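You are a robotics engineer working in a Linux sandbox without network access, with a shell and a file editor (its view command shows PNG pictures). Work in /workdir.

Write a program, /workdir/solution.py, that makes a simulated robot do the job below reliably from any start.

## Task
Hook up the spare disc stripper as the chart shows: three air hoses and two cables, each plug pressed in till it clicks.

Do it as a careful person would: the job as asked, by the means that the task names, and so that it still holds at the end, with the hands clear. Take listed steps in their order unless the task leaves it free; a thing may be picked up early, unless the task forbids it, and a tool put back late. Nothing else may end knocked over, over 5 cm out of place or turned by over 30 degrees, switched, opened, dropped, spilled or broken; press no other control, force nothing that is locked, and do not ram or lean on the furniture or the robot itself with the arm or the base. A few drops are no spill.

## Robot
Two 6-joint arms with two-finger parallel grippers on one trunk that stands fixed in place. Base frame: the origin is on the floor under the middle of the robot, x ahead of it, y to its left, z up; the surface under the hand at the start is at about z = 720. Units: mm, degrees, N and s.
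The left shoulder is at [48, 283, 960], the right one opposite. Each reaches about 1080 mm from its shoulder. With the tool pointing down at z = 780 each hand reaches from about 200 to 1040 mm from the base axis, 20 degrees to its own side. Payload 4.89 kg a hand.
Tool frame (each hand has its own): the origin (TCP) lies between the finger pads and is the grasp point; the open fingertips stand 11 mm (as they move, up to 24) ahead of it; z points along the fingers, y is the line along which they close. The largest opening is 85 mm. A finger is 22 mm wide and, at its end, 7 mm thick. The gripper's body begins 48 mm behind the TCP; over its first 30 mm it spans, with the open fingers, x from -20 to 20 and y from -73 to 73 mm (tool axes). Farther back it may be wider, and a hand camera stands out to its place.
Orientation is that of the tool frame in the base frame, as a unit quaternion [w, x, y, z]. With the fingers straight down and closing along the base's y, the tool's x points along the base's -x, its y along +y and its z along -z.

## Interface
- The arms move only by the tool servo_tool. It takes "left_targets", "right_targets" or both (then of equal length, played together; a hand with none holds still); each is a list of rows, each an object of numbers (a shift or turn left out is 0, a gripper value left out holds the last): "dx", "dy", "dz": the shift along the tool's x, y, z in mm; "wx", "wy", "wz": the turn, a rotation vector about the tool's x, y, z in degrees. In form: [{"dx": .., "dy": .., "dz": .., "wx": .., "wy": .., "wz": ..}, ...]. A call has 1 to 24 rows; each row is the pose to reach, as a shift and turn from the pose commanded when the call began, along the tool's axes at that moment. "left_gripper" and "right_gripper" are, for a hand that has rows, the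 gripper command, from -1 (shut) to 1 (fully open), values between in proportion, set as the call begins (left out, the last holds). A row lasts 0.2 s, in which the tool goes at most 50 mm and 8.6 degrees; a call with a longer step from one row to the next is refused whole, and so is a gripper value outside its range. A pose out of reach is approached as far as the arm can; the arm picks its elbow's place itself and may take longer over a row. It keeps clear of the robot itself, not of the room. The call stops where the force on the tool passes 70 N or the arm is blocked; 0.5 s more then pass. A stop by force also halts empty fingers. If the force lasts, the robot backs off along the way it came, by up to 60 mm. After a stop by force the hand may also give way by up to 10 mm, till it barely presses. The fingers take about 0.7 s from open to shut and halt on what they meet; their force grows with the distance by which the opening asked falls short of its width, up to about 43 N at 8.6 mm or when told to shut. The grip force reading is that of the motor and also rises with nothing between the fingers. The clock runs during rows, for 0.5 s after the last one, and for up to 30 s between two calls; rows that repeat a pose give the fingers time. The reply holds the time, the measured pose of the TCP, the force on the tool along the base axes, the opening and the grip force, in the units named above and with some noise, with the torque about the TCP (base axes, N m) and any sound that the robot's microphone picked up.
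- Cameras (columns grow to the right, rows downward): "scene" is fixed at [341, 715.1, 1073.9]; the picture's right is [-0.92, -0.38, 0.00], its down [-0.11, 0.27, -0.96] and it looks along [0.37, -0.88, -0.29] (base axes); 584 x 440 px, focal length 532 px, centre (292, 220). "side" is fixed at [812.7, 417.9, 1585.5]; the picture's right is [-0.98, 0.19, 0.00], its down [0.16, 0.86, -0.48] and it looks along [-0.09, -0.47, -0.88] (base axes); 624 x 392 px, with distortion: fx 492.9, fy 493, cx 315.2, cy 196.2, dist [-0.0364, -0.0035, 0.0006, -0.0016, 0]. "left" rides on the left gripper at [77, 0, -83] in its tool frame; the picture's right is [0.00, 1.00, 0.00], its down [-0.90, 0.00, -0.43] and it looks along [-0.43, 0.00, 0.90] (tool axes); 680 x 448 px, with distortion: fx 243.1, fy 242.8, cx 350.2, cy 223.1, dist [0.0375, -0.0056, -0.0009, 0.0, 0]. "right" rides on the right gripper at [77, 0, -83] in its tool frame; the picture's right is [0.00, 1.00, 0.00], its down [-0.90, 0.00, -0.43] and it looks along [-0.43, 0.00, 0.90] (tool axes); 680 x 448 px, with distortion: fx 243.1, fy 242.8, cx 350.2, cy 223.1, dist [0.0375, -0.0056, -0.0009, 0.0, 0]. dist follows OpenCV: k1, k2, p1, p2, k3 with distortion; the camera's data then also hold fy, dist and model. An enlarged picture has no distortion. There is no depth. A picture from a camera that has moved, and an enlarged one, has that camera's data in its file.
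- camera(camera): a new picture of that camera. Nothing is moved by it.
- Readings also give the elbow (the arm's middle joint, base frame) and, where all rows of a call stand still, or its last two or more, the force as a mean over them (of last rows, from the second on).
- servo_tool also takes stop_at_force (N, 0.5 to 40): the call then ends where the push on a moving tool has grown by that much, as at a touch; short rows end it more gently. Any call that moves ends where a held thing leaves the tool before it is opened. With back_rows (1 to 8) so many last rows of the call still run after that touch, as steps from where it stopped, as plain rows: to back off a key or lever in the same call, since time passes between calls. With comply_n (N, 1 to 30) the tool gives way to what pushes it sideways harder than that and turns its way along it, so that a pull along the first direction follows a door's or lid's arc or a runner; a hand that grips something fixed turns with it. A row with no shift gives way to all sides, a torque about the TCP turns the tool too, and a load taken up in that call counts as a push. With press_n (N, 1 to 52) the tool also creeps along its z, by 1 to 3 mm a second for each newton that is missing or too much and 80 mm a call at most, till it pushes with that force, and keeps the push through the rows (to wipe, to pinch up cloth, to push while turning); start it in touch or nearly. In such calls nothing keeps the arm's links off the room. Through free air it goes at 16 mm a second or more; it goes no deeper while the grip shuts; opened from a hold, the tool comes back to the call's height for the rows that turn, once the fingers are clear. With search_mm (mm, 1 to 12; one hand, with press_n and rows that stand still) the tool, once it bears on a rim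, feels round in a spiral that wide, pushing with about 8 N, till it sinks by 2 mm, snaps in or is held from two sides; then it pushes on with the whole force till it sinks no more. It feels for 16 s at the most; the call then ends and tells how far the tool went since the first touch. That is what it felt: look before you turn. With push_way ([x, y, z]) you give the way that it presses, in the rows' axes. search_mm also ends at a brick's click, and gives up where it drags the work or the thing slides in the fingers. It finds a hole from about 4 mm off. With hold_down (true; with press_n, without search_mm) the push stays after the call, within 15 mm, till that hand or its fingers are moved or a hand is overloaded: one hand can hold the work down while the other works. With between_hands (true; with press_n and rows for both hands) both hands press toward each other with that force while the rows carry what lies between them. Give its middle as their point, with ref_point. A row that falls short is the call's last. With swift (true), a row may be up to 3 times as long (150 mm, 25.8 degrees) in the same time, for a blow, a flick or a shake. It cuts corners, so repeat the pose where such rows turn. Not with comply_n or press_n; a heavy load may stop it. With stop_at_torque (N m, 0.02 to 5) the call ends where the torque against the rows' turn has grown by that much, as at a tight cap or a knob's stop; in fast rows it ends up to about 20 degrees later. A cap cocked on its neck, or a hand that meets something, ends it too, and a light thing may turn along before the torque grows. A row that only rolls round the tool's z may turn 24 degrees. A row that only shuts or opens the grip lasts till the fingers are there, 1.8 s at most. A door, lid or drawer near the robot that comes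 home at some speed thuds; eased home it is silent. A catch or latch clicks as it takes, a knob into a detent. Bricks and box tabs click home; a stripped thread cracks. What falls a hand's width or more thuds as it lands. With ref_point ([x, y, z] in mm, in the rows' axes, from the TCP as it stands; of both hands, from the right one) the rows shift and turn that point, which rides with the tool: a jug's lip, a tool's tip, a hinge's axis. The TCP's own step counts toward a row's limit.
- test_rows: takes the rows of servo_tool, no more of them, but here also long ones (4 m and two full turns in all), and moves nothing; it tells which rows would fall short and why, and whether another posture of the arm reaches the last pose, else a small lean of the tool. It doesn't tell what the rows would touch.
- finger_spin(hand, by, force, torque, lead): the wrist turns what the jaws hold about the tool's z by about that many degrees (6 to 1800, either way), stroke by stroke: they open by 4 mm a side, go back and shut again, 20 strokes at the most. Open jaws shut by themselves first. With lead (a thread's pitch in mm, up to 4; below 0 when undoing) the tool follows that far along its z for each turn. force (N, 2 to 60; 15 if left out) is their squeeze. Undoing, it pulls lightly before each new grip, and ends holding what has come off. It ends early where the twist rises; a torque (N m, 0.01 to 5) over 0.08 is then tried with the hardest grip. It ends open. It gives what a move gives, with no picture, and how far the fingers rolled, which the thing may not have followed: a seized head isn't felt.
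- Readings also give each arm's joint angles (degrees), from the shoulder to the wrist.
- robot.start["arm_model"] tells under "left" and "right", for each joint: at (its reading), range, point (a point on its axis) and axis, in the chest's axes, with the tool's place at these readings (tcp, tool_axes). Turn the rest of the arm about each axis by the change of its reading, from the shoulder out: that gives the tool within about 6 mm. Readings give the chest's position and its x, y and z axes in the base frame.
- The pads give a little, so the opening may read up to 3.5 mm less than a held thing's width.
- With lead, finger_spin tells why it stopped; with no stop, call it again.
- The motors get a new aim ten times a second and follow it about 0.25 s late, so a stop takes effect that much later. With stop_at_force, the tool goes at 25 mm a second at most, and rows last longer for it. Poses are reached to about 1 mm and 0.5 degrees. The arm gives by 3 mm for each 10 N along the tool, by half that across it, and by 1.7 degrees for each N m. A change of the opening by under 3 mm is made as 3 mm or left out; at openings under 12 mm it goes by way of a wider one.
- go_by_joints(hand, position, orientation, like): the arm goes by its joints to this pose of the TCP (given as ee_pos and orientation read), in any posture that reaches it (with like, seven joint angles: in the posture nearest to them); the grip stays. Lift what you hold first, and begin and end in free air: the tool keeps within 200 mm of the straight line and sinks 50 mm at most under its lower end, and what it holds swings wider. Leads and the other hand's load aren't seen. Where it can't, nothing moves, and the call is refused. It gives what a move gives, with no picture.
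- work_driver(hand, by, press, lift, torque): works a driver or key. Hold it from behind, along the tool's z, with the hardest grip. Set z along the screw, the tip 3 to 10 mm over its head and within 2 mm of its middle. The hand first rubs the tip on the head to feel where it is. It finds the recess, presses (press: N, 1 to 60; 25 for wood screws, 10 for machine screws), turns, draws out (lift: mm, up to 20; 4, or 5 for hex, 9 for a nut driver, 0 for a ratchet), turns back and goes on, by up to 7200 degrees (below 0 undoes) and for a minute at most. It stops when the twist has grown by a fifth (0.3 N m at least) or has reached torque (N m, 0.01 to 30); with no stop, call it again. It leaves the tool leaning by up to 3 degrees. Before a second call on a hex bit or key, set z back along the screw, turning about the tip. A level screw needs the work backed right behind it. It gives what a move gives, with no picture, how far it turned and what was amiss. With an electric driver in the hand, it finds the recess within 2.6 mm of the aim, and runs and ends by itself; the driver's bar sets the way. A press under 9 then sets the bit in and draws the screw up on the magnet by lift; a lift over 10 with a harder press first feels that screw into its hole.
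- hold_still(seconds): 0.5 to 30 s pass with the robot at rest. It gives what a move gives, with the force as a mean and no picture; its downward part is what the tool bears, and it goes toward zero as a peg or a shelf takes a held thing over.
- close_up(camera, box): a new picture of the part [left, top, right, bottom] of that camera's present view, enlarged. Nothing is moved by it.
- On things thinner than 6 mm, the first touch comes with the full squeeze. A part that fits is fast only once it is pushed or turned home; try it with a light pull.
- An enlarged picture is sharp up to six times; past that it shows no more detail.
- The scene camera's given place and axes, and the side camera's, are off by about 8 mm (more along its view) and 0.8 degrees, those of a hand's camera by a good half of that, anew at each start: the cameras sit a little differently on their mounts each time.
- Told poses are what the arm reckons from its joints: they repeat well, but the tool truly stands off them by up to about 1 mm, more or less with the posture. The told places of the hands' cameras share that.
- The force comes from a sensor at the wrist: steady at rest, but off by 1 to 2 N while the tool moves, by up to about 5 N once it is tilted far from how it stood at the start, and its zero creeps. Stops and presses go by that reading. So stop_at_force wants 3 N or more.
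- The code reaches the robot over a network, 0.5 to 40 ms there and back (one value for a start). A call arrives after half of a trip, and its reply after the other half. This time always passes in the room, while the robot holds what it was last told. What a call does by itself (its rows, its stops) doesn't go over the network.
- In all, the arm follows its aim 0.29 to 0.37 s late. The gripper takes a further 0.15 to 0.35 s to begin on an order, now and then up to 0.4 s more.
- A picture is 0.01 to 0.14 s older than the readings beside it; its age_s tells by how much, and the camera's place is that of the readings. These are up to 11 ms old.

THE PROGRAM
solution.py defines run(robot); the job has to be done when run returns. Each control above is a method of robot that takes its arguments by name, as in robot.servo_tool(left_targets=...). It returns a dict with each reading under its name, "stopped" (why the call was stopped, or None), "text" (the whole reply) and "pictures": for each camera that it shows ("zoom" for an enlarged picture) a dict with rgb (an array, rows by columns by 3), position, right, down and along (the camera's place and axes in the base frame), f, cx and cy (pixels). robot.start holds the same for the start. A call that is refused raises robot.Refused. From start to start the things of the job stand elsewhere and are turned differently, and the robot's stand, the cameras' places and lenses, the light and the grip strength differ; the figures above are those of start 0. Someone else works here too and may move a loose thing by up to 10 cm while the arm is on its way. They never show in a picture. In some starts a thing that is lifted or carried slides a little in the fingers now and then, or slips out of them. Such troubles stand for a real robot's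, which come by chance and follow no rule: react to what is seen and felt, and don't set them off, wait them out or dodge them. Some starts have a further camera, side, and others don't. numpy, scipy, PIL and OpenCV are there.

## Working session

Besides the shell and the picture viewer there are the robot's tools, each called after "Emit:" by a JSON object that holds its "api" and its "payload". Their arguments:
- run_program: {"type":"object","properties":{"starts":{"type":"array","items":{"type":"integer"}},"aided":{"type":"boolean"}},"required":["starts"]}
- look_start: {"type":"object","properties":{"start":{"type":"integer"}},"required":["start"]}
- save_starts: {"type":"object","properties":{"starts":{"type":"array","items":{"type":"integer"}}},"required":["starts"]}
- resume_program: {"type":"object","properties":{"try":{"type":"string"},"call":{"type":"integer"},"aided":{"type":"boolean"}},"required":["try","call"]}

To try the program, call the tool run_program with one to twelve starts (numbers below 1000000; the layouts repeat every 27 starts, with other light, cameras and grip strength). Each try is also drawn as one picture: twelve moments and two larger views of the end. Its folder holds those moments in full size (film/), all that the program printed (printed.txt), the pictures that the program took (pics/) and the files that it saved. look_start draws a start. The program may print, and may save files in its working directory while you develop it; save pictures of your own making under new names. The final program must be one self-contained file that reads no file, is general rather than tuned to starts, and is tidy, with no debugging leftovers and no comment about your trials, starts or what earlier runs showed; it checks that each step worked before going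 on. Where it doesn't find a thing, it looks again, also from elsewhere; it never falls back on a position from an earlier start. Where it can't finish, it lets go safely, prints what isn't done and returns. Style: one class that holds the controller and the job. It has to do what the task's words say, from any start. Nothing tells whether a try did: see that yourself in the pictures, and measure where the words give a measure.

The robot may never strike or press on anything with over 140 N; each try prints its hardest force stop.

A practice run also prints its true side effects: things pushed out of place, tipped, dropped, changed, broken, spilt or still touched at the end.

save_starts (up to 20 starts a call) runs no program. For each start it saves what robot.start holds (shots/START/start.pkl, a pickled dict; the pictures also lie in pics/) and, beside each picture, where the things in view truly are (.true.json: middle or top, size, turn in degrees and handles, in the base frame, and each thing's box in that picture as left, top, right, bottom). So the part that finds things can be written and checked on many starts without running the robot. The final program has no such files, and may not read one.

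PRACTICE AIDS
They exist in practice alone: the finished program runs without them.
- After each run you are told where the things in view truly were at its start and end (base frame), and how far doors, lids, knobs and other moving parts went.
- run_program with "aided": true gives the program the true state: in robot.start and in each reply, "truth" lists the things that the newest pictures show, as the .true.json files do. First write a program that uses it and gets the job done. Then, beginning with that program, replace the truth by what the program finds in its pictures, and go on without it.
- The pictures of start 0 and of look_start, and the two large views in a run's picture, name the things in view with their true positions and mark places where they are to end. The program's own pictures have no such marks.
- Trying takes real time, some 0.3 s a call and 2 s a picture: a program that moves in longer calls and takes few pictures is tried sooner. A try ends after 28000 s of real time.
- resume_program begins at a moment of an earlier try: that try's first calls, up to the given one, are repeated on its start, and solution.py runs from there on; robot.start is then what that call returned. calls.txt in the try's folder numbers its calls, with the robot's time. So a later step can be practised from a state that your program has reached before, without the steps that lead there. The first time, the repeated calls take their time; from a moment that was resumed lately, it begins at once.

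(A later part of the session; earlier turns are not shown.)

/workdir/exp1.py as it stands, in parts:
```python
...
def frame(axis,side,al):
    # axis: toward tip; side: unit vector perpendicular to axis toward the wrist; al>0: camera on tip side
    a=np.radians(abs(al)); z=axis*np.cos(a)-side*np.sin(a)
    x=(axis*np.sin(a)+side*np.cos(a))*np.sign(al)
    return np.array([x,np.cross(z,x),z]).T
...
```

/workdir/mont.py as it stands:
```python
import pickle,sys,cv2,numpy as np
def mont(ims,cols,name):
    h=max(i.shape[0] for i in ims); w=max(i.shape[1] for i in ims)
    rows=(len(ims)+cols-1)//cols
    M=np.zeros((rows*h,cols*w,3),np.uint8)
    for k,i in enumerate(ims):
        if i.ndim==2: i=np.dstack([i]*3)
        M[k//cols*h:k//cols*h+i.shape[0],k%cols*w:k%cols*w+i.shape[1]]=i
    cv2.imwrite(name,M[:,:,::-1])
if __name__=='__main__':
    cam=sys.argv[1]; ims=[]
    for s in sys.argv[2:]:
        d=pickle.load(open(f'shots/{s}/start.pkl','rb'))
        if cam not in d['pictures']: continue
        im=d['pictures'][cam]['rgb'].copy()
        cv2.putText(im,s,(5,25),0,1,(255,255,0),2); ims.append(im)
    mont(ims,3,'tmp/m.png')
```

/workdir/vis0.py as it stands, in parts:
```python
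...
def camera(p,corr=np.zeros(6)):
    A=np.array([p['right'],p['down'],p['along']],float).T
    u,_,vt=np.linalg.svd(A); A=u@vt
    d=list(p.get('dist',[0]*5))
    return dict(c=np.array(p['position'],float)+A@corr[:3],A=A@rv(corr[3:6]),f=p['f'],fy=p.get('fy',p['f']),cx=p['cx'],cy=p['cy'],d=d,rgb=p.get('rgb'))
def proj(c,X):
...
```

View /workdir/tmp/m.png

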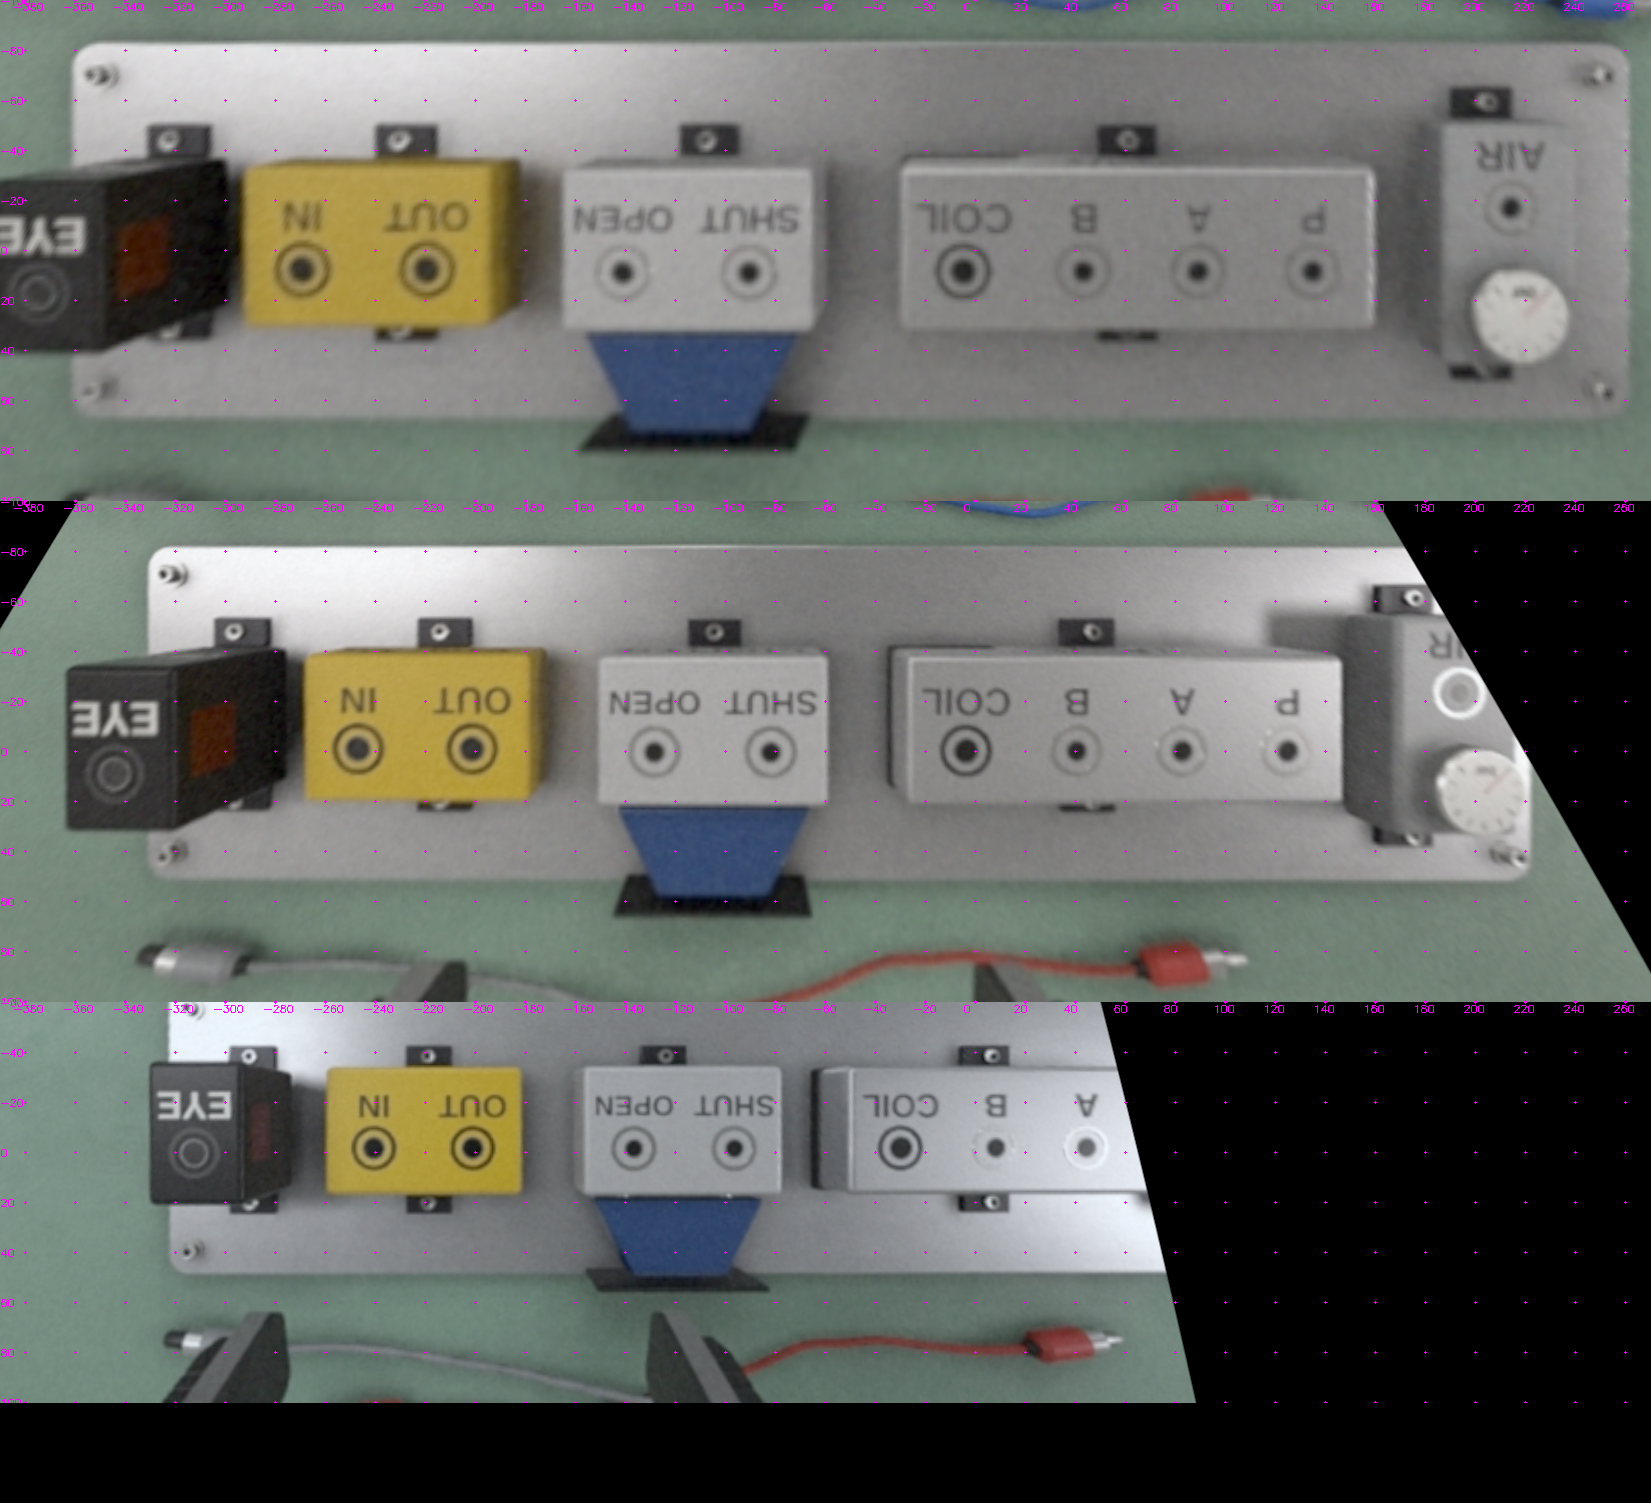

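```bash
cd /workdir; mkdir -p src; cat > src/a_head.py <<'E'
"""Hook up the spare disc stripper: three air hoses and two cables, ten plugs in all.

The hand cameras find the plate and are calibrated on its sockets. Each plug is found where it
lies, taken with the hand leaning by 45 degrees, stood upright, measured in the fingers and pressed
into its socket till it clicks. A plug that cannot be taken that way is first laid somewhere better.
Units are mm, degrees and N; places are in the base frame unless they are called local (plate frame).
"""
import itertools
from types import SimpleNamespace as Record

import cv2
import numpy as np
from scipy import ndimage
from scipy.optimize import least_squares
from scipy.spatial.transform import Rotation

# The chart: each lead with its two sockets.
CHART = {
    "blue": ("AIR", "P"),
    "red": ("A", "SHUT"),
    "green": ("B", "OPEN"),
    "grey": ("COIL", "OUT"),
    "yellow": ("EYE", "IN"),
}
CABLES = ("grey", "yellow")
LEAD_LENGTH = {"blue": 290, "red": 320, "green": 320, "grey": 340, "yellow": 260}

# The plate in its own frame: y runs along the row of sockets, x to the back, z up from the bench.
SOCKETS = {
    "AIR": (-22, 200, 28), "P": (0, 124, 34), "A": (0, 82, 34), "B": (0, 40, 34),
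    "COIL": (0, -4, 34), "SHUT": (0, -82, 36), "OPEN": (0, -128, 36),
    "OUT": (0, -202, 32), "IN": (0, -248, 32), "EYE": (0, -318, 58),
}
# Solid parts as (x from, x to, y from, y to, top).
PLATE = (-83, 67, -361, 262, 4)
BLOCKS = [
    (-52, 42, 179, 221, 28), (-3, 33, 182, 218, 41), (-39, 21, -29, 147, 34),
    (-38, 21, -151, -59, 36), (21, 58, -142, -68, 34), (57, 62, -144, -66, 44),
    (-38, 20, -271, -179, 32), (-38, 20, -339, -297, 58),
]
FITTINGS = [
    (-65, 52, 188, 213, 11), (-50, 33, 48, 72, 11), (-50, -38, -117, -93, 11),
    (-50, 33, -238, -213, 11), (-50, 33, -330, -305, 11),
    (-77, -65, 243, 255, 10), (49, 61, 243, 255, 10),
    (-77, -65, -355, -343, 10), (49, 61, -355, -343, 10),
]

HANDS = ("left", "right")
SIDE = {"left": 1, "right": -1}
BENCH_Z = 720.0
UP = np.array([0.0, 0.0, 1.0])
FINGERS_DOWN = np.diag([-1.0, 1.0, -1.0])


E
cat > src/b_geom.py <<'E'
# ---------------------------------------------------------------- geometry

def unit(v):
    v = np.asarray(v, float)
    return v / np.maximum(np.linalg.norm(v, axis=-1, keepdims=True), 1e-9)


def turn(vector):
    return Rotation.from_rotvec(vector, degrees=True).as_matrix()


def turn_vector(matrix):
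    return Rotation.from_matrix(matrix).as_rotvec(degrees=True)


def heading(degrees):
    angle = np.radians(degrees)
    return np.stack([np.cos(angle), np.sin(angle), np.zeros_like(angle)], -1)


def angle_between(a, b):
    return float(np.degrees(np.arccos(np.clip(unit(a) @ unit(b), -1, 1))))


def posture(hand, position, axes):
    """The six joint angles for a tool pose and the corners of the arm, or None if out of reach."""
    mirror = np.array([1.0, SIDE[hand], 1.0])
    base = np.array([60.0, 420.0, 960.0])
    tool_x, tool_z = axes[:, 0] * mirror, axes[:, 2] * mirror
    wrist = position * mirror - 242 * tool_z - base
    radial = np.sqrt(max(wrist[0] ** 2 + wrist[1] ** 2 - 134 ** 2, 1.0))
    azimuth = np.arctan2(wrist[1], wrist[0]) + np.arctan2(134, radial)
    ahead = np.array([np.cos(azimuth), np.sin(azimuth), 0])
    across = np.array([-ahead[1], ahead[0], 0])
    rise = np.arctan2(tool_z @ ahead, -tool_z[2])
    link = np.cos(rise) * ahead + np.sin(rise) * UP
    out, up = radial - 100 * np.cos(rise), wrist[2] - 100 * np.sin(rise)
    bend = (out ** 2 + up ** 2 - 425 ** 2 - 392 ** 2) / (2 * 425 * 392)
    if abs(bend) > 1:
        return None
    elbow = np.arccos(bend)
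    shoulder = np.arctan2(out, up) - np.arctan2(392 * np.sin(elbow), 425 + 392 * bend)
    roll = np.arctan2(np.linalg.det([link, tool_x, tool_z]), -link @ tool_x)
    joints = np.degrees([-azimuth, shoulder, elbow, shoulder + elbow + rise,
                         np.arccos(-tool_z @ across), roll])
    if np.any(joints < (-90, -60, 14, -60, 20, -170)) or np.any(joints > (90, 108, 155, 265, 160, 170)):
        return None
    knee = 425 * (np.sin(shoulder) * ahead + np.cos(shoulder) * UP)
    corner = wrist - 100 * link
    corners = [knee, corner + 127 * across, corner + 165 * across, corner, corner - 25 * link,
               wrist, wrist - 25 * tool_z, wrist + 110 * tool_z]
    return Record(joints=joints, corners=(np.array(corners) + base) * mirror)


def yaw_and_lean(hand, position, axes):
    """A tool pose as a yaw that follows the wrist joint and a lean in the yawed frame."""
    tool_z = axes[:, 2]
    lean = unit(np.cross(-UP, tool_z)) * angle_between(-UP, tool_z)
    flat = turn(-lean) @ axes @ FINGERS_DOWN
    yaw = np.degrees(np.arctan2(flat[1, 0], flat[0, 0]))
    arm = posture(hand, position, axes)
    middle = SIDE[hand] * (arm.joints[5] - arm.joints[0] if arm else -15)
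    return (yaw - middle + 180) % 360 - 180 + middle, flat.T @ lean


def tool_axes(yaw=0.0, lean=(0, 0, 0)):
    return turn([0, 0, yaw]) @ turn(lean) @ FINGERS_DOWN


def straight_path(hand, start, goal, step=45.0, twist=8.0):
    """Poses along a straight line that eases in and out and keeps the wrist within its range."""
    (yaw0, lean0), (yaw1, lean1) = yaw_and_lean(hand, *start), yaw_and_lean(hand, *goal)
    angle = np.hypot(yaw1 - yaw0, np.linalg.norm(lean1 - lean0))
    count = max(1, int(np.ceil(max(np.linalg.norm(goal[0] - start[0]) / step, angle / twist))))
    while True:
        shares = np.cumsum([0.5] + [1.0] * (count - 1) + [0.5]) / count
        poses = [(start[0] + s * (goal[0] - start[0]),
                  tool_axes(yaw0 + s * (yaw1 - yaw0), lean0 + s * (lean1 - lean0))) for s in shares]
        steps = [a[1].T @ b[1] for a, b in zip([start] + poses, poses)]
        if np.linalg.norm(turn_vector(steps), axis=1).max() < 8.3:
            return poses
        count += 1


# ---------------------------------------------------------------- cameras

def make_view(picture, mount):
    """A picture with its camera, corrected by the mount's error (shift and turn in camera axes)."""
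    axes = Rotation.from_matrix(np.array([picture[k] for k in ("right", "down", "along")]).T).as_matrix()
    return Record(rgb=picture["rgb"], origin=np.array(picture["position"]) + axes @ mount[:3],
                  axes=axes @ turn(mount[3:]), focal=np.array([picture["f"], picture.get("fy", picture["f"])]),
                  centre=np.array([picture["cx"], picture["cy"]]) - 0.5, lens=picture.get("dist"))


def project(view, points):
    """Pixels (column, row) of points; those behind the camera land far outside the picture."""
    local = (np.asarray(points) - view.origin) @ view.axes
    depth = np.maximum(local[..., 2], 1e-2)
    x, y = local[..., 0] / depth, local[..., 1] / depth
    if view.lens is not None:
        k1, k2, p1, p2, k3 = view.lens
        x, y = np.clip(x, -3, 3), np.clip(y, -3, 3)
        r = np.minimum(x * x + y * y, 4)
        gain = 1 + r * (k1 + r * (k2 + r * k3))
        x, y = (x * gain + 2 * p1 * x * y + p2 * (r + 2 * x * x),
                y * gain + p1 * (r + 2 * y * y) + 2 * p2 * x * y)
    return np.stack([x, y], -1) * view.focal + view.centre


def sample(image, pixels):
    """The image's values at pixels of any array shape; zero outside it."""
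    flat = np.clip(pixels, -9, 9999).astype(np.float32).reshape(-1, 2)
    padded = np.zeros((-(-len(flat) // 256) * 256, 2), np.float32)
    padded[:len(flat)] = flat
    values = cv2.remap(image, padded.reshape(-1, 256, 2), None, cv2.INTER_LINEAR)
    return values.reshape((-1,) + image.shape[2:])[:len(flat)].reshape(pixels.shape[:-1] + image.shape[2:])


def level_grid(centre, half_x, half_y, pitch):
    xs, ys = (np.arange(-half, half + pitch / 2, pitch) for half in (half_x, half_y))
    return np.asarray(centre, float) + np.stack(np.meshgrid(xs, ys, [0.0], indexing="ij"), -1)[:, :, 0]


# ---------------------------------------------------------------- finding the plate

def roundness(view, grid):
    """For each point of a level grid, how much of the picture round it a socket's rings explain."""
    pitch = abs(grid[0, 1, 1] - grid[0, 0, 1])
    grey = sample(view.rgb[..., 1].astype(np.float32), project(view, grid)).astype(float)
    reach = np.arange(-int(12.5 / pitch), int(12.5 / pitch) + 1) * pitch
    radius = np.hypot(*np.meshgrid(reach, reach))
    discs = [np.zeros_like(radius)] + [np.clip((edge - radius) / pitch + 0.5, 0, 1)
                                       for edge in (2.6, 3.6, 4.6, 5.8, 7.7, 10.0, 11.5)]
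    whole = discs[-1] / discs[-1].sum()
    mean = cv2.filter2D(grey, -1, whole)
    variance = np.maximum(cv2.filter2D(grey ** 2, -1, whole) - mean ** 2, 0)
    explained = 0
    for inner, outer in zip(discs, discs[1:]):
        ring = outer - inner
        explained += ring.sum() / discs[-1].sum() * (cv2.filter2D(grey, -1, ring / ring.sum()) - mean) ** 2
    return explained / (variance + 4)


def find_plate(view):
    """The plate's pose (x, y, z, yaw) from the pattern of sockets in one picture, or None."""
    below = view.origin + view.axes[:, 2] * (view.origin[2] - BENCH_Z)
    grid = level_grid([below[0], below[1], BENCH_Z + 34], 300, 640, 1.0)
    response = roundness(view, grid)
    peaks = (response == ndimage.maximum_filter(response, 15)) & (response > 0.35)
    order = np.argsort(-response[peaks])[:30]
    spots, weights = (grid[peaks] @ [1, 1j, 0])[order], response[peaks][order]
    model = np.array([x + 1j * y for x, y, top in SOCKETS.values() if top < 40])
    best, pose = 3.0, None
    for a, b in itertools.permutations(spots, 2):
        for m, n in itertools.combinations(model, 2):
            similarity = (b - a) / (n - m)
            if abs(n - m) < 100 or abs(abs(similarity) - 1) > 0.08:
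                continue
            misses = abs((a + similarity * (model - m))[:, None] - spots)
            score = (weights * np.exp(-(misses / 3.5) ** 2)).max(1).sum()
            if score > best:
                origin = a - similarity * m
                best, pose = score, np.array([origin.real, origin.imag, BENCH_Z, np.angle(similarity, deg=True)])
    return pose


def find_sockets(view, places, reach):
    """Pixels of those sockets that show within reach of their expected places, by name."""
    pitch, rim = 0.4, 32
    grids, responses = {}, {}
    for name, place in places.items():
        if sample(view.rgb, project(view, place)).any() and angle_between(view.origin - place, UP) < 58:
            grid = level_grid(place, reach + rim * pitch, reach + rim * pitch, pitch)
            grids[name], responses[name] = grid[rim:-rim, rim:-rim], roundness(view, grid)[rim:-rim, rim:-rim]
    found = {}
    for name, response in responses.items():
        row, column = np.unravel_index(response.argmax(), response.shape)
        if response.max() > 0.6 and 1 < min(row, column) and max(row, column) < len(response) - 2:
            near = np.s_[row - 2:row + 3, column - 2:column + 3]
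            weights = np.maximum(response[near] - 0.88 * response.max(), 0)
            found[name] = project(view, np.tensordot(weights, grids[name][near], 2) / weights.sum())
    return found


def plate_to_base(plate, local):
    return plate[:3] + np.asarray(local, float) @ turn([0, 0, plate[3]]).T


def adjust(plate, mounts, sightings):
    """The plate's pose and the cameras' mounts that best explain all sightings of sockets."""
    def pixel_errors(x):
        errors = []
        for hand, picture, found in sightings:
            view = make_view(picture, x[4:].reshape(2, 6)[HANDS.index(hand)])
            places = plate_to_base(x[:4], [SOCKETS[name] for name in found])
            errors.append((project(view, places) - list(found.values())).ravel())
        return np.concatenate(errors)

    def residuals(x):
        expected = np.r_[(x[2] - BENCH_Z) / 3, x[4:] / np.tile([5, 5, 8, 0.5, 0.5, 0.5], 2)]
        return np.r_[pixel_errors(x), 0.5 * expected]

    x = least_squares(residuals, np.r_[plate, mounts["left"], mounts["right"]], loss="soft_l1").x
    return x[:4], dict(zip(HANDS, x[4:].reshape(2, 6))), float(np.median(abs(pixel_errors(x))))


E
cat src/a_head.py src/b_geom.py > lib.py; cat > t1.py <<'E'
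from lib import *
import pickle,time
for s in list(range(27)):
    d=pickle.load(open(f'shots/{s}/start.pkl','rb')); t=time.time()
    o=[find_plate(make_view(d['pictures'][h],np.zeros(6))) for h in HANDS]
    print(s,*[None if p is None else np.round(p[[0,1,3]],1) for p in o],round(time.time()-t,1))
P=pickle.load(open('runs/004_start0/pics.pkl','rb'))[:18]
mounts={h:np.zeros(6) for h in HANDS}; plate=find_plate(make_view(P[0],np.zeros(6))); S=[]
for p in P:
    f=find_sockets(make_view(p,mounts[p['hand']]),{n:plate_to_base(plate,l) for n,l in SOCKETS.items()},16)
    if f: S.append((p['hand'],p,f))
    plate,mounts,e=adjust(plate,mounts,S)
    print(len(f),'EYE' in f,np.round(plate,2),np.round(mounts[p['hand']],2),round(e,2))
for n in SOCKETS:
    r=least_squares(lambda x:np.concatenate([project(make_view(p,mounts[h]),plate_to_base(plate,x))-f[n] for h,p,f in S if n in f]),SOCKETS[n]); print(n,np.round(r.x,2),len(r.fun)//2)
E
python3 t1.py
```

```text
0 [ 6.918e+02 -2.900e+00  3.000e-01] [ 7.004e+02 -8.700e+00 -4.000e-01] 1.1
1 [695.4 -46.6  -0. ] [ 6.923e+02 -5.700e+01  2.000e-01] 1.0
2 [ 6.903e+02  6.270e+01 -3.000e-01] [ 6.897e+02  5.910e+01 -2.000e-01] 1.0
3 [6.949e+02 4.710e+01 5.000e-01] [704.9  48.8  -0. ] 1.0
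4 [695.2   3.9  -0. ] [ 7.024e+02  7.300e+00 -6.000e-01] 1.0
5 [6.917e+02 5.000e+01 3.000e-01] [ 704.  -150.7  179.7] 1.0
6 [ 6.983e+02 -5.580e+01 -2.000e-01] [ 6.956e+02 -4.470e+01  4.000e-01] 1.0
7 [7.04e+02 4.94e+01 5.00e-01] [696.   49.2  -0. ] 1.0
8 [6.977e+02 4.650e+01 4.000e-01] [695.4  47.3  -0. ] 0.9
9 [696.5  98.9  -0. ] [ 6.946e+02  1.003e+02 -3.000e-01] 0.8
10 [692.5 147.   -0. ] [ 6.980e+02  1.442e+02 -5.000e-01] 0.8
11 [696.9 -46.8  -0. ] [ 7.009e+02 -4.680e+01 -2.000e-01] 0.8
12 [ 7.005e+02  1.010e+02 -2.000e-01] [7.013e+02 1.068e+02 4.000e-01] 0.7
13 [ 7.004e+02 -1.800e+00  3.000e-01] None 0.7
14 [ 6.919e+02  5.330e+01 -5.000e-01] [ 6.911e+02  6.190e+01 -6.000e-01] 0.7
15 [701.7  52.3  -0. ] [ 696.8 -148.9  179. ] 0.9
16 [6.974e+02 8.300e+00 5.000e-01] [ 7.037e+02  2.200e+00 -5.000e-01] 0.8
17 [6.914e+02 4.900e+01 5.000e-01] [695.   55.2  -0. ] 0.9
18 [ 6.986e+02 -2.000e-01  3.000e-01] [ 6.955e+02 -8.600e+00  4.000e-01] 0.9
19 [7.027e+02 5.120e+01 3.000e-01] [703.8  61.2  -0. ] 0.9
20 [697.7 -55.9  -0. ] [ 6.981e+02 -2.630e+01 -2.000e-01] 0.9
21 [697.8  53.4  -0. ] [ 6.994e+02  3.490e+01 -4.000e-01] 0.9
22 [689.4  42.6  -0. ] [ 7.026e+02  5.100e+01 -5.000e-01] 0.9
23 [ 6.944e+02 -5.100e+00  2.000e-01] [695.4   4.3  -0. ] 0.9
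24 [698.8 -45.3  -0. ] [ 7.028e+02 -4.720e+01 -6.000e-01] 1.0
25 [702.9  38.2   0.8] [ 6.983e+02  4.660e+01 -4.000e-01] 0.9
26 [697.1 -55.7  -0. ] [ 695.9 -252.1 -179.6] 0.9
9 False [ 6.9242e+02 -4.1000e+00  7.1962e+02 -5.0000e-02] [-0.    0.45 -2.46 -0.02  0.04  0.02] 0.01
7 False [ 6.9440e+02 -3.5600e+00  7.1965e+02 -2.4000e-01] [-0.    0.43 -2.25 -0.34  0.07  0.2 ] 0.03
9 False [ 6.9507e+02 -3.9500e+00  7.1978e+02 -1.5000e-01] [-0.35  0.52 -1.94 -0.42  0.07  0.1 ] 0.05
7 False [ 6.9759e+02 -6.7000e-01  7.1957e+02 -1.4000e-01] [ 2.94  2.75 -0.61 -0.4   0.07  0.1 ] 0.07
8 False [ 6.9744e+02 -7.5000e-01  7.1953e+02 -1.4000e-01] [ 3.06  2.74 -0.6  -0.37  0.04  0.1 ] 0.09
5 False [ 6.9745e+02 -7.5000e-01  7.2139e+02 -1.5000e-01] [ 3.11  3.55 -2.3  -0.37  0.04  0.1 ] 0.09
8 False [ 6.9745e+02 -7.6000e-01  7.2146e+02 -1.4000e-01] [ 3.12  3.59 -2.36 -0.36  0.04  0.09] 0.08
6 False [ 6.9745e+02 -7.6000e-01  7.2146e+02 -1.4000e-01] [ 3.1   3.58 -2.35 -0.37  0.04  0.09] 0.07
5 False [ 6.9743e+02 -7.6000e-01  7.2145e+02 -1.4000e-01] [ 3.08  3.54 -2.35 -0.37  0.04  0.09] 0.06
10 True [ 6.9743e+02 -7.6000e-01  7.2144e+02 -1.4000e-01] [  3.24  -1.48 -12.95  -0.04  -0.39   0.02] 0.06
9 True [ 6.9743e+02 -7.6000e-01  7.2145e+02 -1.4000e-01] [  3.95  -3.5  -13.01  -0.37  -0.47   0.02] 0.07
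8 False [ 6.9748e+02 -7.5000e-01  7.2136e+02 -4.0000e-02] [  3.69  -2.04 -12.64  -0.14  -0.4   -0.15] 0.1
8 False [ 6.9752e+02 -5.8000e-01  7.2142e+02 -3.0000e-02] [  4.22  -1.85 -12.61  -0.15  -0.44  -0.16] 0.15
7 False [ 6.9756e+02 -4.7000e-01  7.2148e+02 -3.0000e-02] [  4.59  -1.96 -12.63  -0.16  -0.48  -0.17] 0.18
2 False [ 6.9756e+02 -4.7000e-01  7.2126e+02 -2.0000e-02] [  4.52  -1.83 -12.43  -0.12  -0.47  -0.17] 0.19
7 False [ 6.9756e+02 -5.0000e-01  7.2088e+02 -1.0000e-02] [  4.64  -1.95 -11.98  -0.11  -0.48  -0.18] 0.21
7 False [ 6.9758e+02 -5.0000e-01  7.2068e+02  3.0000e-02] [  4.42  -2.15 -11.94  -0.13  -0.43  -0.22] 0.22
7 True [ 6.9764e+02 -3.0000e-01  7.2074e+02  3.0000e-02] [  4.67  -2.15 -11.92  -0.16  -0.43  -0.22] 0.23
AIR [-21.99 199.75  28.39] 11
P [-5.0000e-02  1.2386e+02  3.4220e+01] 15
A [1.000e-02 8.191e+01 3.406e+01] 16
B [-1.000e-02  4.003e+01  3.419e+01] 17
COIL [-0.04 -3.97 33.87] 18
SHUT [-3.000e-02 -8.199e+01  3.587e+01] 16
OPEN [-4.0000e-02 -1.2806e+02  3.5960e+01] 14
OUT [-1.1000e-01 -2.0188e+02  3.2120e+01] 10
IN [-8.0000e-02 -2.4786e+02  3.2150e+01] 9
EYE [ 8.0000e-02 -3.1469e+02  6.1200e+01] 3
```

```bash
cd /workdir; python3 - <<'E'
s=open('src/b_geom.py').read()
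s=s.replace("if abs(n - m) < 100 or abs(abs(similarity) - 1) > 0.08:","if abs(n - m) < 100 or abs(abs(similarity) - 1) > 0.08 or similarity.real < 0:")
s=s.replace("(x[2] - BENCH_Z) / 3,","(x[2] - BENCH_Z) / 0.15,")
open('src/b_geom.py','w').write(s)
s=open('src/a_head.py').read()
s=s.replace('"EYE": (0, -318, 58)','"EYE": (0, -314, 62)').replace("(-38, 20, -339, -297, 58)","(-38, 20, -335, -293, 62)")
open('src/a_head.py','w').write(s)
E
cat > collect1.py <<'E'
import pickle,time
class C:
    def __init__(self,robot): self.robot=robot; self.reply=robot.start; self.pics=[]
    def pose(self, hand):
        w, x, y, z = self.reply[hand + "_orientation"]
        return np.array(self.reply[hand + "_ee_pos"], float), Rotation.from_quat([x, y, z, w]).as_matrix()
    def go(self,goals):
        paths={h:straight_path(h,self.pose(h),g)+[g] for h,g in goals.items()}
        n=max(map(len,paths.values()))
        for i in range(0,n,20):
            a={}
            for h,path in paths.items():
                p0,R0=self.pose(h)
                a[h+'_targets']=[dict(zip(('dx','dy','dz','wx','wy','wz'),map(float,np.r_[R0.T@(p-p0),turn_vector(R0.T@R)]))) for p,R in (path[min(k,len(path)-1)] for k in range(i,min(n,i+20)))]
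            self.reply=self.robot.servo_tool(**a)
        print(self.reply['t'],self.reply['stopped'],[np.round(self.pose(h)[0]-g[0],1) for h,g in goals.items()])
    def pic(self,h,tag,box=None):
        p=dict(self.robot.camera(camera=h)['pictures'][h] if box is None else self.robot.close_up(camera=h,box=box)['pictures']['zoom'])
        p.update(hand=h,tag=tag,tool=self.pose(h)); self.pics.append(p); return p
def run(robot):
    t0=time.time(); print(time.ctime())
    c=C(robot); mounts={h:np.zeros(6) for h in HANDS}; S=[]
    c.go({h:(np.array([677,SIDE[h]*170,950.]),tool_axes()) for h in HANDS})
    P={h:c.pic(h,'front') for h in HANDS}
    plate=find_plate(make_view(P['left'],mounts['left']))
    def add(P):
        nonlocal plate,mounts
        for h,p in P.items():
            f=find_sockets(make_view(p,mounts[h]),{n:plate_to_base(plate,l) for n,l in SOCKETS.items()},19)
            if f: S.append((h,p,f))
            plate,mounts,e=adjust(plate,mounts,S)
            print(h,len(f),np.round(plate,2).tolist(),np.round(mounts[h],2).tolist(),round(e,2))
    add(P)
    for x,y,z,yaw,lean in [(40,170,140,0,15),(0,200,160,-75,0),(0,210,160,75,0),(-10,170,150,0,-45)]:
        c.go({h:(plate_to_base(plate,[x,-50+SIDE[h]*y,z]),tool_axes(SIDE[h]*yaw,(0,lean,0))) for h in HANDS})
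        add({h:c.pic(h,'cal') for h in HANDS})
    c.go({h:(plate_to_base(plate,[170,-50+SIDE[h]*170,230]),tool_axes()) for h in HANDS})
    P={h:c.pic(h,'back') for h in HANDS}
    T={}
    for cam in ('left','right','scene'):
        for t in robot.camera(camera=cam)['truth']: T[t['name'],tuple(t['centre'])]=t
    T=list(T.values())
    for i,t in enumerate(T):
        if 'plug' in t['name'] and 'blue' not in t['name']:
            h='left' if t['centre'][1]>plate[1]-50 else 'right'
            u,v=project(make_view(P[h],mounts[h]),np.array(t['centre']))
            u=int(np.clip(u,57,680-57)); v=int(np.clip(v,38,448-38))
            c.pic(h,i,[u-57,v-37,u+57,v+38])
    pickle.dump(dict(pics=c.pics,truth=T,plate=plate,mounts=mounts,S=[(h,{k:v for k,v in p.items() if k!='rgb'},f) for h,p,f in S]),open('data.pkl','wb'))
    print('real',time.time()-t0,time.ctime())
E
cat src/a_head.py src/b_geom.py collect1.py > solution.py
```

```text
(no output)
```

Emit:
{"api": "run_program", "payload": {"starts": [1,13,16], "aided": true}}

```text
start 1: the program ran to its end; ended at 22 s after 30 calls; force stops 0; side effects: none; picture: runs/007_start1/film.png
truly, at the start (base frame, mm): blue hose middle [575.0, -48.0, 723.0]; blue hose plug middle [581.0, 122.0, 728.0], turned -2.0 degrees; blue hose plug middle [569.0, -218.0, 728.0], turned 178.0 degrees; red hose middle [779.0, -172.0, 732.0]; red hose plug middle [678.0, -31.0, 762.0], turned 54.0 degrees; red hose plug middle [797.0, -348.0, 728.0], turned 178.0 degrees; green hose middle [783.0, 22.0, 723.0]; green hose plug middle [788.0, 207.0, 728.0], turned -179.0 degrees; green hose plug middle [818.0, -159.0, 728.0], turned 24.0 degrees; grey cable middle [852.0, -203.0, 723.0]; grey cable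 plug middle [865.0, -9.0, 728.0], turned 178.0 degrees; grey cable plug middle [838.0, -398.0, 728.0], turned -179.0 degrees; yellow cable middle [922.0, -124.0, 723.0]; yellow cable plug middle [930.0, 30.0, 728.0], turned 179.0 degrees; yellow cable plug middle [913.0, -279.0, 728.0], turned -12.0 degrees
truly, at the end (base frame, mm): blue hose middle [575.0, -48.0, 723.0]; blue hose plug middle [581.0, 122.0, 728.0], turned -2.0 degrees; blue hose plug middle [569.0, -218.0, 728.0], turned 178.0 degrees; red hose middle [779.0, -172.0, 732.0]; red hose plug middle [678.0, -31.0, 762.0], turned 54.0 degrees; red hose plug middle [797.0, -348.0, 728.0], turned 178.0 degrees; green hose middle [783.0, 22.0, 723.0]; green hose plug middle [788.0, 207.0, 728.0], turned -179.0 degrees; green hose plug middle [818.0, -159.0, 728.0], turned 24.0 degrees; grey cable middle [852.0, -203.0, 723.0]; grey cable plug middle [865.0, -9.0, 728.0], turned 178.0 degrees; grey cable plug middle [838.0, -398.0, 728.0], turned -179.0 degrees; yellow cable middle [922.0, -124.0, 723.0]; yellow cable plug middle [930.0, 30.0, 728.0], turned 179.0 degrees; yellow cable plug middle [913.0, -279.0, 728.0], turned -12.0 degrees; hook-up chart middle [1081.0, -190.0, 853.0], turned -93.0 degrees
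Thu Dec 24 01:30:05 2026
2.2 None [array([-0.2,  0.7,  0. ]), array([0.1, 1. , 0.2])]
left 6 [696.31, -48.15, 720.0, 0.26] [0.0, -0.29, 1.55, 0.01, -0.06, -0.03] 0.04
right 9 [694.6, -50.46, 720.0, 0.1] [1.98, 0.85, 0.14, 0.09, 0.5, 0.09] 0.05
5.2 None [array([ 0.3, -0.5,  0.2]), array([-0. , -0.9,  0.5])]
left 6 [698.74, -50.64, 720.0, 0.15] [-1.69, 1.06, 3.59, -0.19, -0.25, 0.04] 0.05
right 6 [697.7, -50.74, 720.0, 0.18] [1.66, 3.46, 1.45, 0.02, 0.53, 0.0] 0.08
8.9 None [array([ 0.2,  0. , -0.4]), array([ 0.2,  0.3, -0.2])]
left 5 [697.84, -49.95, 720.01, -0.02] [-0.82, -0.67, 3.28, -0.52, -0.3, 0.21] 0.09
right 5 [697.94, -50.26, 719.97, 0.03] [2.08, 3.15, 1.53, -0.01, 0.51, 0.15] 0.13
15.2 None [array([ 0.2,  0.5, -0.3]), array([ 0.1,  0.1, -0.1])]
left 4 [697.99, -49.93, 720.0, -0.0] [-0.82, -0.62, 2.96, -0.5, -0.26, 0.17] 0.14
right 2 [697.94, -50.01, 720.02, -0.01] [2.4, 2.71, 1.34, -0.09, 0.49, 0.18] 0.14
19.0 None [array([-0.3, -0.3,  0.3]), array([-0.5,  0.1, -0.3])]
left 4 [697.98, -50.1, 720.33, -0.02] [-1.04, -1.3, 2.2, -0.67, -0.21, 0.17] 0.14
right 4 [697.98, -50.1, 720.32, -0.02] [2.39, 2.76, 1.06, -0.11, 0.48, 0.19] 0.13
21.9 None [array([ 0.4,  0.1, -0.2]), array([0.3, 0.3, 0.2])]
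real 41.700541973114014 Thu Dec 24 01:30:47 2026

start 13: the program ran to its end; ended at 22 s after 30 calls; force stops 0; side effects: none; picture: runs/007_start13/film.png
truly, at the start (base frame, mm): blue hose middle [569.0, 41.0, 723.0]; blue hose plug middle [564.0, 210.0, 728.0], turned 1.0 degrees; blue hose plug middle [572.0, -129.0, 728.0], turned -178.0 degrees; red hose middle [795.0, 19.0, 723.0]; red hose plug middle [777.0, 205.0, 728.0], turned 1.0 degrees; red hose plug middle [806.0, -166.0, 728.0], turned 0.0 degrees; green hose middle [885.0, -81.0, 723.0]; green hose plug middle [842.0, 100.0, 728.0], turned 11.0 degrees; green hose plug middle [920.0, -263.0, 728.0], turned 9.0 degrees; grey cable middle [842.0, -108.0, 727.0]; grey cable plug middle [903.0, -217.0, 728.0], turned -1.0 degrees; grey cable plug middle [774.0, -206.0, 728.0], turned 3.0 degrees; yellow cable middle [883.0, 43.0, 723.0]; yellow cable plug middle [863.0, 197.0, 728.0], turned -167.0 degrees; yellow cable plug middle [913.0, -110.0, 728.0], turned -164.0 degrees
truly, at the end (base frame, mm): blue hose middle [569.0, 41.0, 723.0]; blue hose plug middle [564.0, 210.0, 728.0], turned 1.0 degrees; blue hose plug middle [572.0, -129.0, 728.0], turned -178.0 degrees; red hose middle [795.0, 19.0, 723.0]; red hose plug middle [777.0, 205.0, 728.0], turned 1.0 degrees; red hose plug middle [806.0, -166.0, 728.0], turned 0.0 degrees; green hose middle [885.0, -81.0, 723.0]; green hose plug middle [842.0, 100.0, 728.0], turned 11.0 degrees; green hose plug middle [920.0, -263.0, 728.0], turned 9.0 degrees; grey cable middle [842.0, -108.0, 727.0]; grey cable plug middle [903.0, -217.0, 728.0], turned -1.0 degrees; grey cable plug middle [774.0, -206.0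, 728.0], turned 3.0 degrees; yellow cable middle [883.0, 43.0, 723.0]; yellow cable plug middle [863.0, 197.0, 728.0], turned -167.0 degrees; yellow cable plug middle [913.0, -110.0, 728.0], turned -164.0 degrees; hook-up chart middle [1051.0, -117.0, 853.0], turned -89.0 degrees
Thu Dec 24 01:30:34 2026
2.3 None [array([-0.5,  0.8, -0.3]), array([-0.2,  0.6, -0.5])]
left 8 [698.63, -0.41, 720.0, -0.1] [0.0, -0.69, 3.83, 0.03, -0.26, -0.12] 0.03
right 8 [697.13, -0.22, 720.0, -0.05] [-0.11, -0.05, 7.93, -0.01, -0.1, 0.08] 0.03
5.0 None [array([-0.2, -0.9, -0.3]), array([ 0.4, -0.5, -0.1])]
left 7 [697.28, -0.05, 720.01, 0.03] [0.05, -1.49, 3.82, 0.17, -0.26, -0.22] 0.03
right 6 [697.69, 0.27, 720.01, -0.01] [-0.32, 1.39, 9.03, 0.16, 0.06, 0.05] 0.05
8.4 None [array([ 0.5, -0.5,  1.1]), array([-0.2,  0.2,  0.6])]
left 6 [697.25, 0.17, 720.02, -0.02] [0.31, -1.7, 3.79, 0.1, -0.28, -0.17] 0.06
right 6 [697.59, -0.14, 719.99, 0.12] [-0.97, 2.01, 9.24, 0.23, 0.12, -0.07] 0.09
14.5 None [array([ 0. ,  0.3, -0.2]), array([-0. , -0.2, -0.1])]
left 4 [697.82, 0.1, 720.01, 0.04] [0.62, -1.23, 3.76, 0.15, -0.28, -0.25] 0.12
right 3 [697.73, 0.15, 720.0, 0.0] [-0.32, 1.63, 9.05, 0.17, 0.04, 0.02] 0.13
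18.4 None [array([ 0.5, -0. , -0.3]), array([-0.4,  0.5, -0.4])]
left 5 [697.77, 0.08, 720.51, -0.0] [0.5, -2.0, 3.02, -0.06, -0.26, -0.23] 0.12
right 4 [697.82, 0.0, 720.24, -0.01] [-0.09, 2.5, 8.8, 0.33, -0.02, 0.04] 0.16
21.4 None [array([-0.8,  0.7, -0. ]), array([ 0. , -0.1,  0.1])]
real 36.62488913536072 Thu Dec 24 01:31:10 2026

start 16: the program ran to its end; ended at 21 s after 30 calls; force stops 0; side effects: none; picture: runs/007_start16/film.png
truly, at the start (base frame, mm): blue hose middle [597.0, -113.0, 723.0]; blue hose plug middle [602.0, 57.0, 728.0], turned -1.0 degrees; blue hose plug middle [599.0, -284.0, 728.0], turned -177.0 degrees; red hose middle [807.0, -143.0, 723.0]; red hose plug middle [803.0, 42.0, 728.0], turned -177.0 degrees; red hose plug middle [813.0, -328.0, 728.0], turned 1.0 degrees; green hose middle [824.0, 76.0, 725.0]; green hose plug middle [817.0, 249.0, 728.0], turned 8.0 degrees; green hose plug middle [736.0, 8.0, 750.0], turned 44.0 degrees; grey cable middle [899.0, -20.0, 732.0]; grey cable plug middle [883.0, 171.0, 728.0], turned -163.0 degrees; grey cable plug middle [863.0, -209.0, 728.0], turned -23.0 degrees; yellow cable middle [906.0, -97.0, 723.0]; yellow cable plug middle [908.0, 58.0, 728.0], turned -7.0 degrees; yellow cable plug middle [904.0, -252.0, 728.0], turned -37.0 degrees
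truly, at the end (base frame, mm): blue hose middle [597.0, -113.0, 723.0]; blue hose plug middle [602.0, 57.0, 728.0], turned -1.0 degrees; blue hose plug middle [599.0, -284.0, 728.0], turned -177.0 degrees; red hose middle [807.0, -143.0, 723.0]; red hose plug middle [803.0, 42.0, 728.0], turned -177.0 degrees; red hose plug middle [813.0, -328.0, 728.0], turned 1.0 degrees; green hose middle [824.0, 76.0, 725.0]; green hose plug middle [817.0, 249.0, 728.0], turned 8.0 degrees; green hose plug middle [736.0, 8.0, 750.0], turned 44.0 degrees; grey cable middle [899.0, -20.0, 732.0]; grey cable plug middle [883.0, 171.0, 728.0], turned -163.0 degrees; grey cable plug middle [863.0, -209.0, 728.0], turned -23.0 degrees; yellow cable middle [906.0, -97.0, 723.0]; yellow cable plug middle [908.0, 58.0, 728.0], turned -7.0 degrees; yellow cable plug middle [904.0, -252.0, 728.0], turned -37.0 degrees; hook-up chart middle [1053.0, 40.0, 853.0], turned -92.0 degrees
Thu Dec 24 01:30:05 2026
1.9 None [array([-0.1,  0. , -0.4]), array([-0.1,  0.6,  0.1])]
left 8 [698.83, 3.49, 720.0, 0.32] [-0.01, 1.34, -7.95, -0.05, 0.04, 0.02] 0.04
right 9 [700.93, 1.57, 720.0, 0.27] [1.77, -1.35, -1.44, 0.15, -0.19, -0.24] 0.05
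4.8 None [array([-0.5, -0.9, -0.1]), array([-0.3, -0.6, -0.4])]
left 7 [698.84, 1.45, 720.0, 0.16] [-1.8, 3.19, -8.04, 0.21, 0.01, 0.15] 0.06
right 6 [697.95, 0.96, 719.99, 0.2] [2.16, -5.03, -3.2, -0.01, -0.34, -0.2] 0.06
8.3 None [array([1.1, 0.6, 0.4]), array([0.5, 0. , 0.5])]
left 6 [698.08, 0.27, 719.99, 0.23] [-2.84, 2.52, -7.99, 0.27, -0.02, 0.08] 0.06
right 6 [697.7, 0.1, 719.97, 0.1] [1.23, -5.76, -3.26, -0.05, -0.34, -0.09] 0.08
14.4 None [array([-0.3, -0.3,  0.3]), array([-0.3,  0.3, -0.8])]
left 4 [697.7, 0.18, 719.98, 0.09] [-2.78, 2.26, -8.12, 0.22, -0.06, 0.21] 0.08
right 3 [697.62, 0.19, 719.97, 0.06] [1.7, -6.01, -3.47, -0.07, -0.41, -0.06] 0.08
18.0 None [array([ 0. ,  1. , -0.4]), array([-0. , -0.6,  0.5])]
left 5 [697.68, 0.13, 720.17, 0.05] [-3.05, 2.2, -8.76, 0.19, 0.0, 0.24] 0.1
right 3 [697.67, 0.13, 720.13, 0.05] [1.52, -5.93, -3.49, -0.07, -0.38, -0.05] 0.11
20.7 None [array([-0.3, -0.1, -0.1]), array([ 0.1,  0.1, -0.7])]
real 42.69648623466492 Thu Dec 24 01:30:48 2026
```

```bash
cd /workdir; (cat src/a_head.py src/b_geom.py; echo "
import builtins
def print(*a): builtins.print(*a,file=open('log.txt','a'))
"; cat collect1.py) > solution.py; python3 - <<'E'
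import pickle,cv2
from mont import mont
ims=[]
for s in (1,13,16):
    d=pickle.load(open(f'runs/007_start{s}/data.pkl','rb'))
    ims+=[cv2.resize(p['rgb'],None,fx=.5,fy=.5,interpolation=cv2.INTER_AREA) for p in d['pics'][10:]]
mont(ims,5,'tmp/m.png')
E
```

```text
(no output)
```

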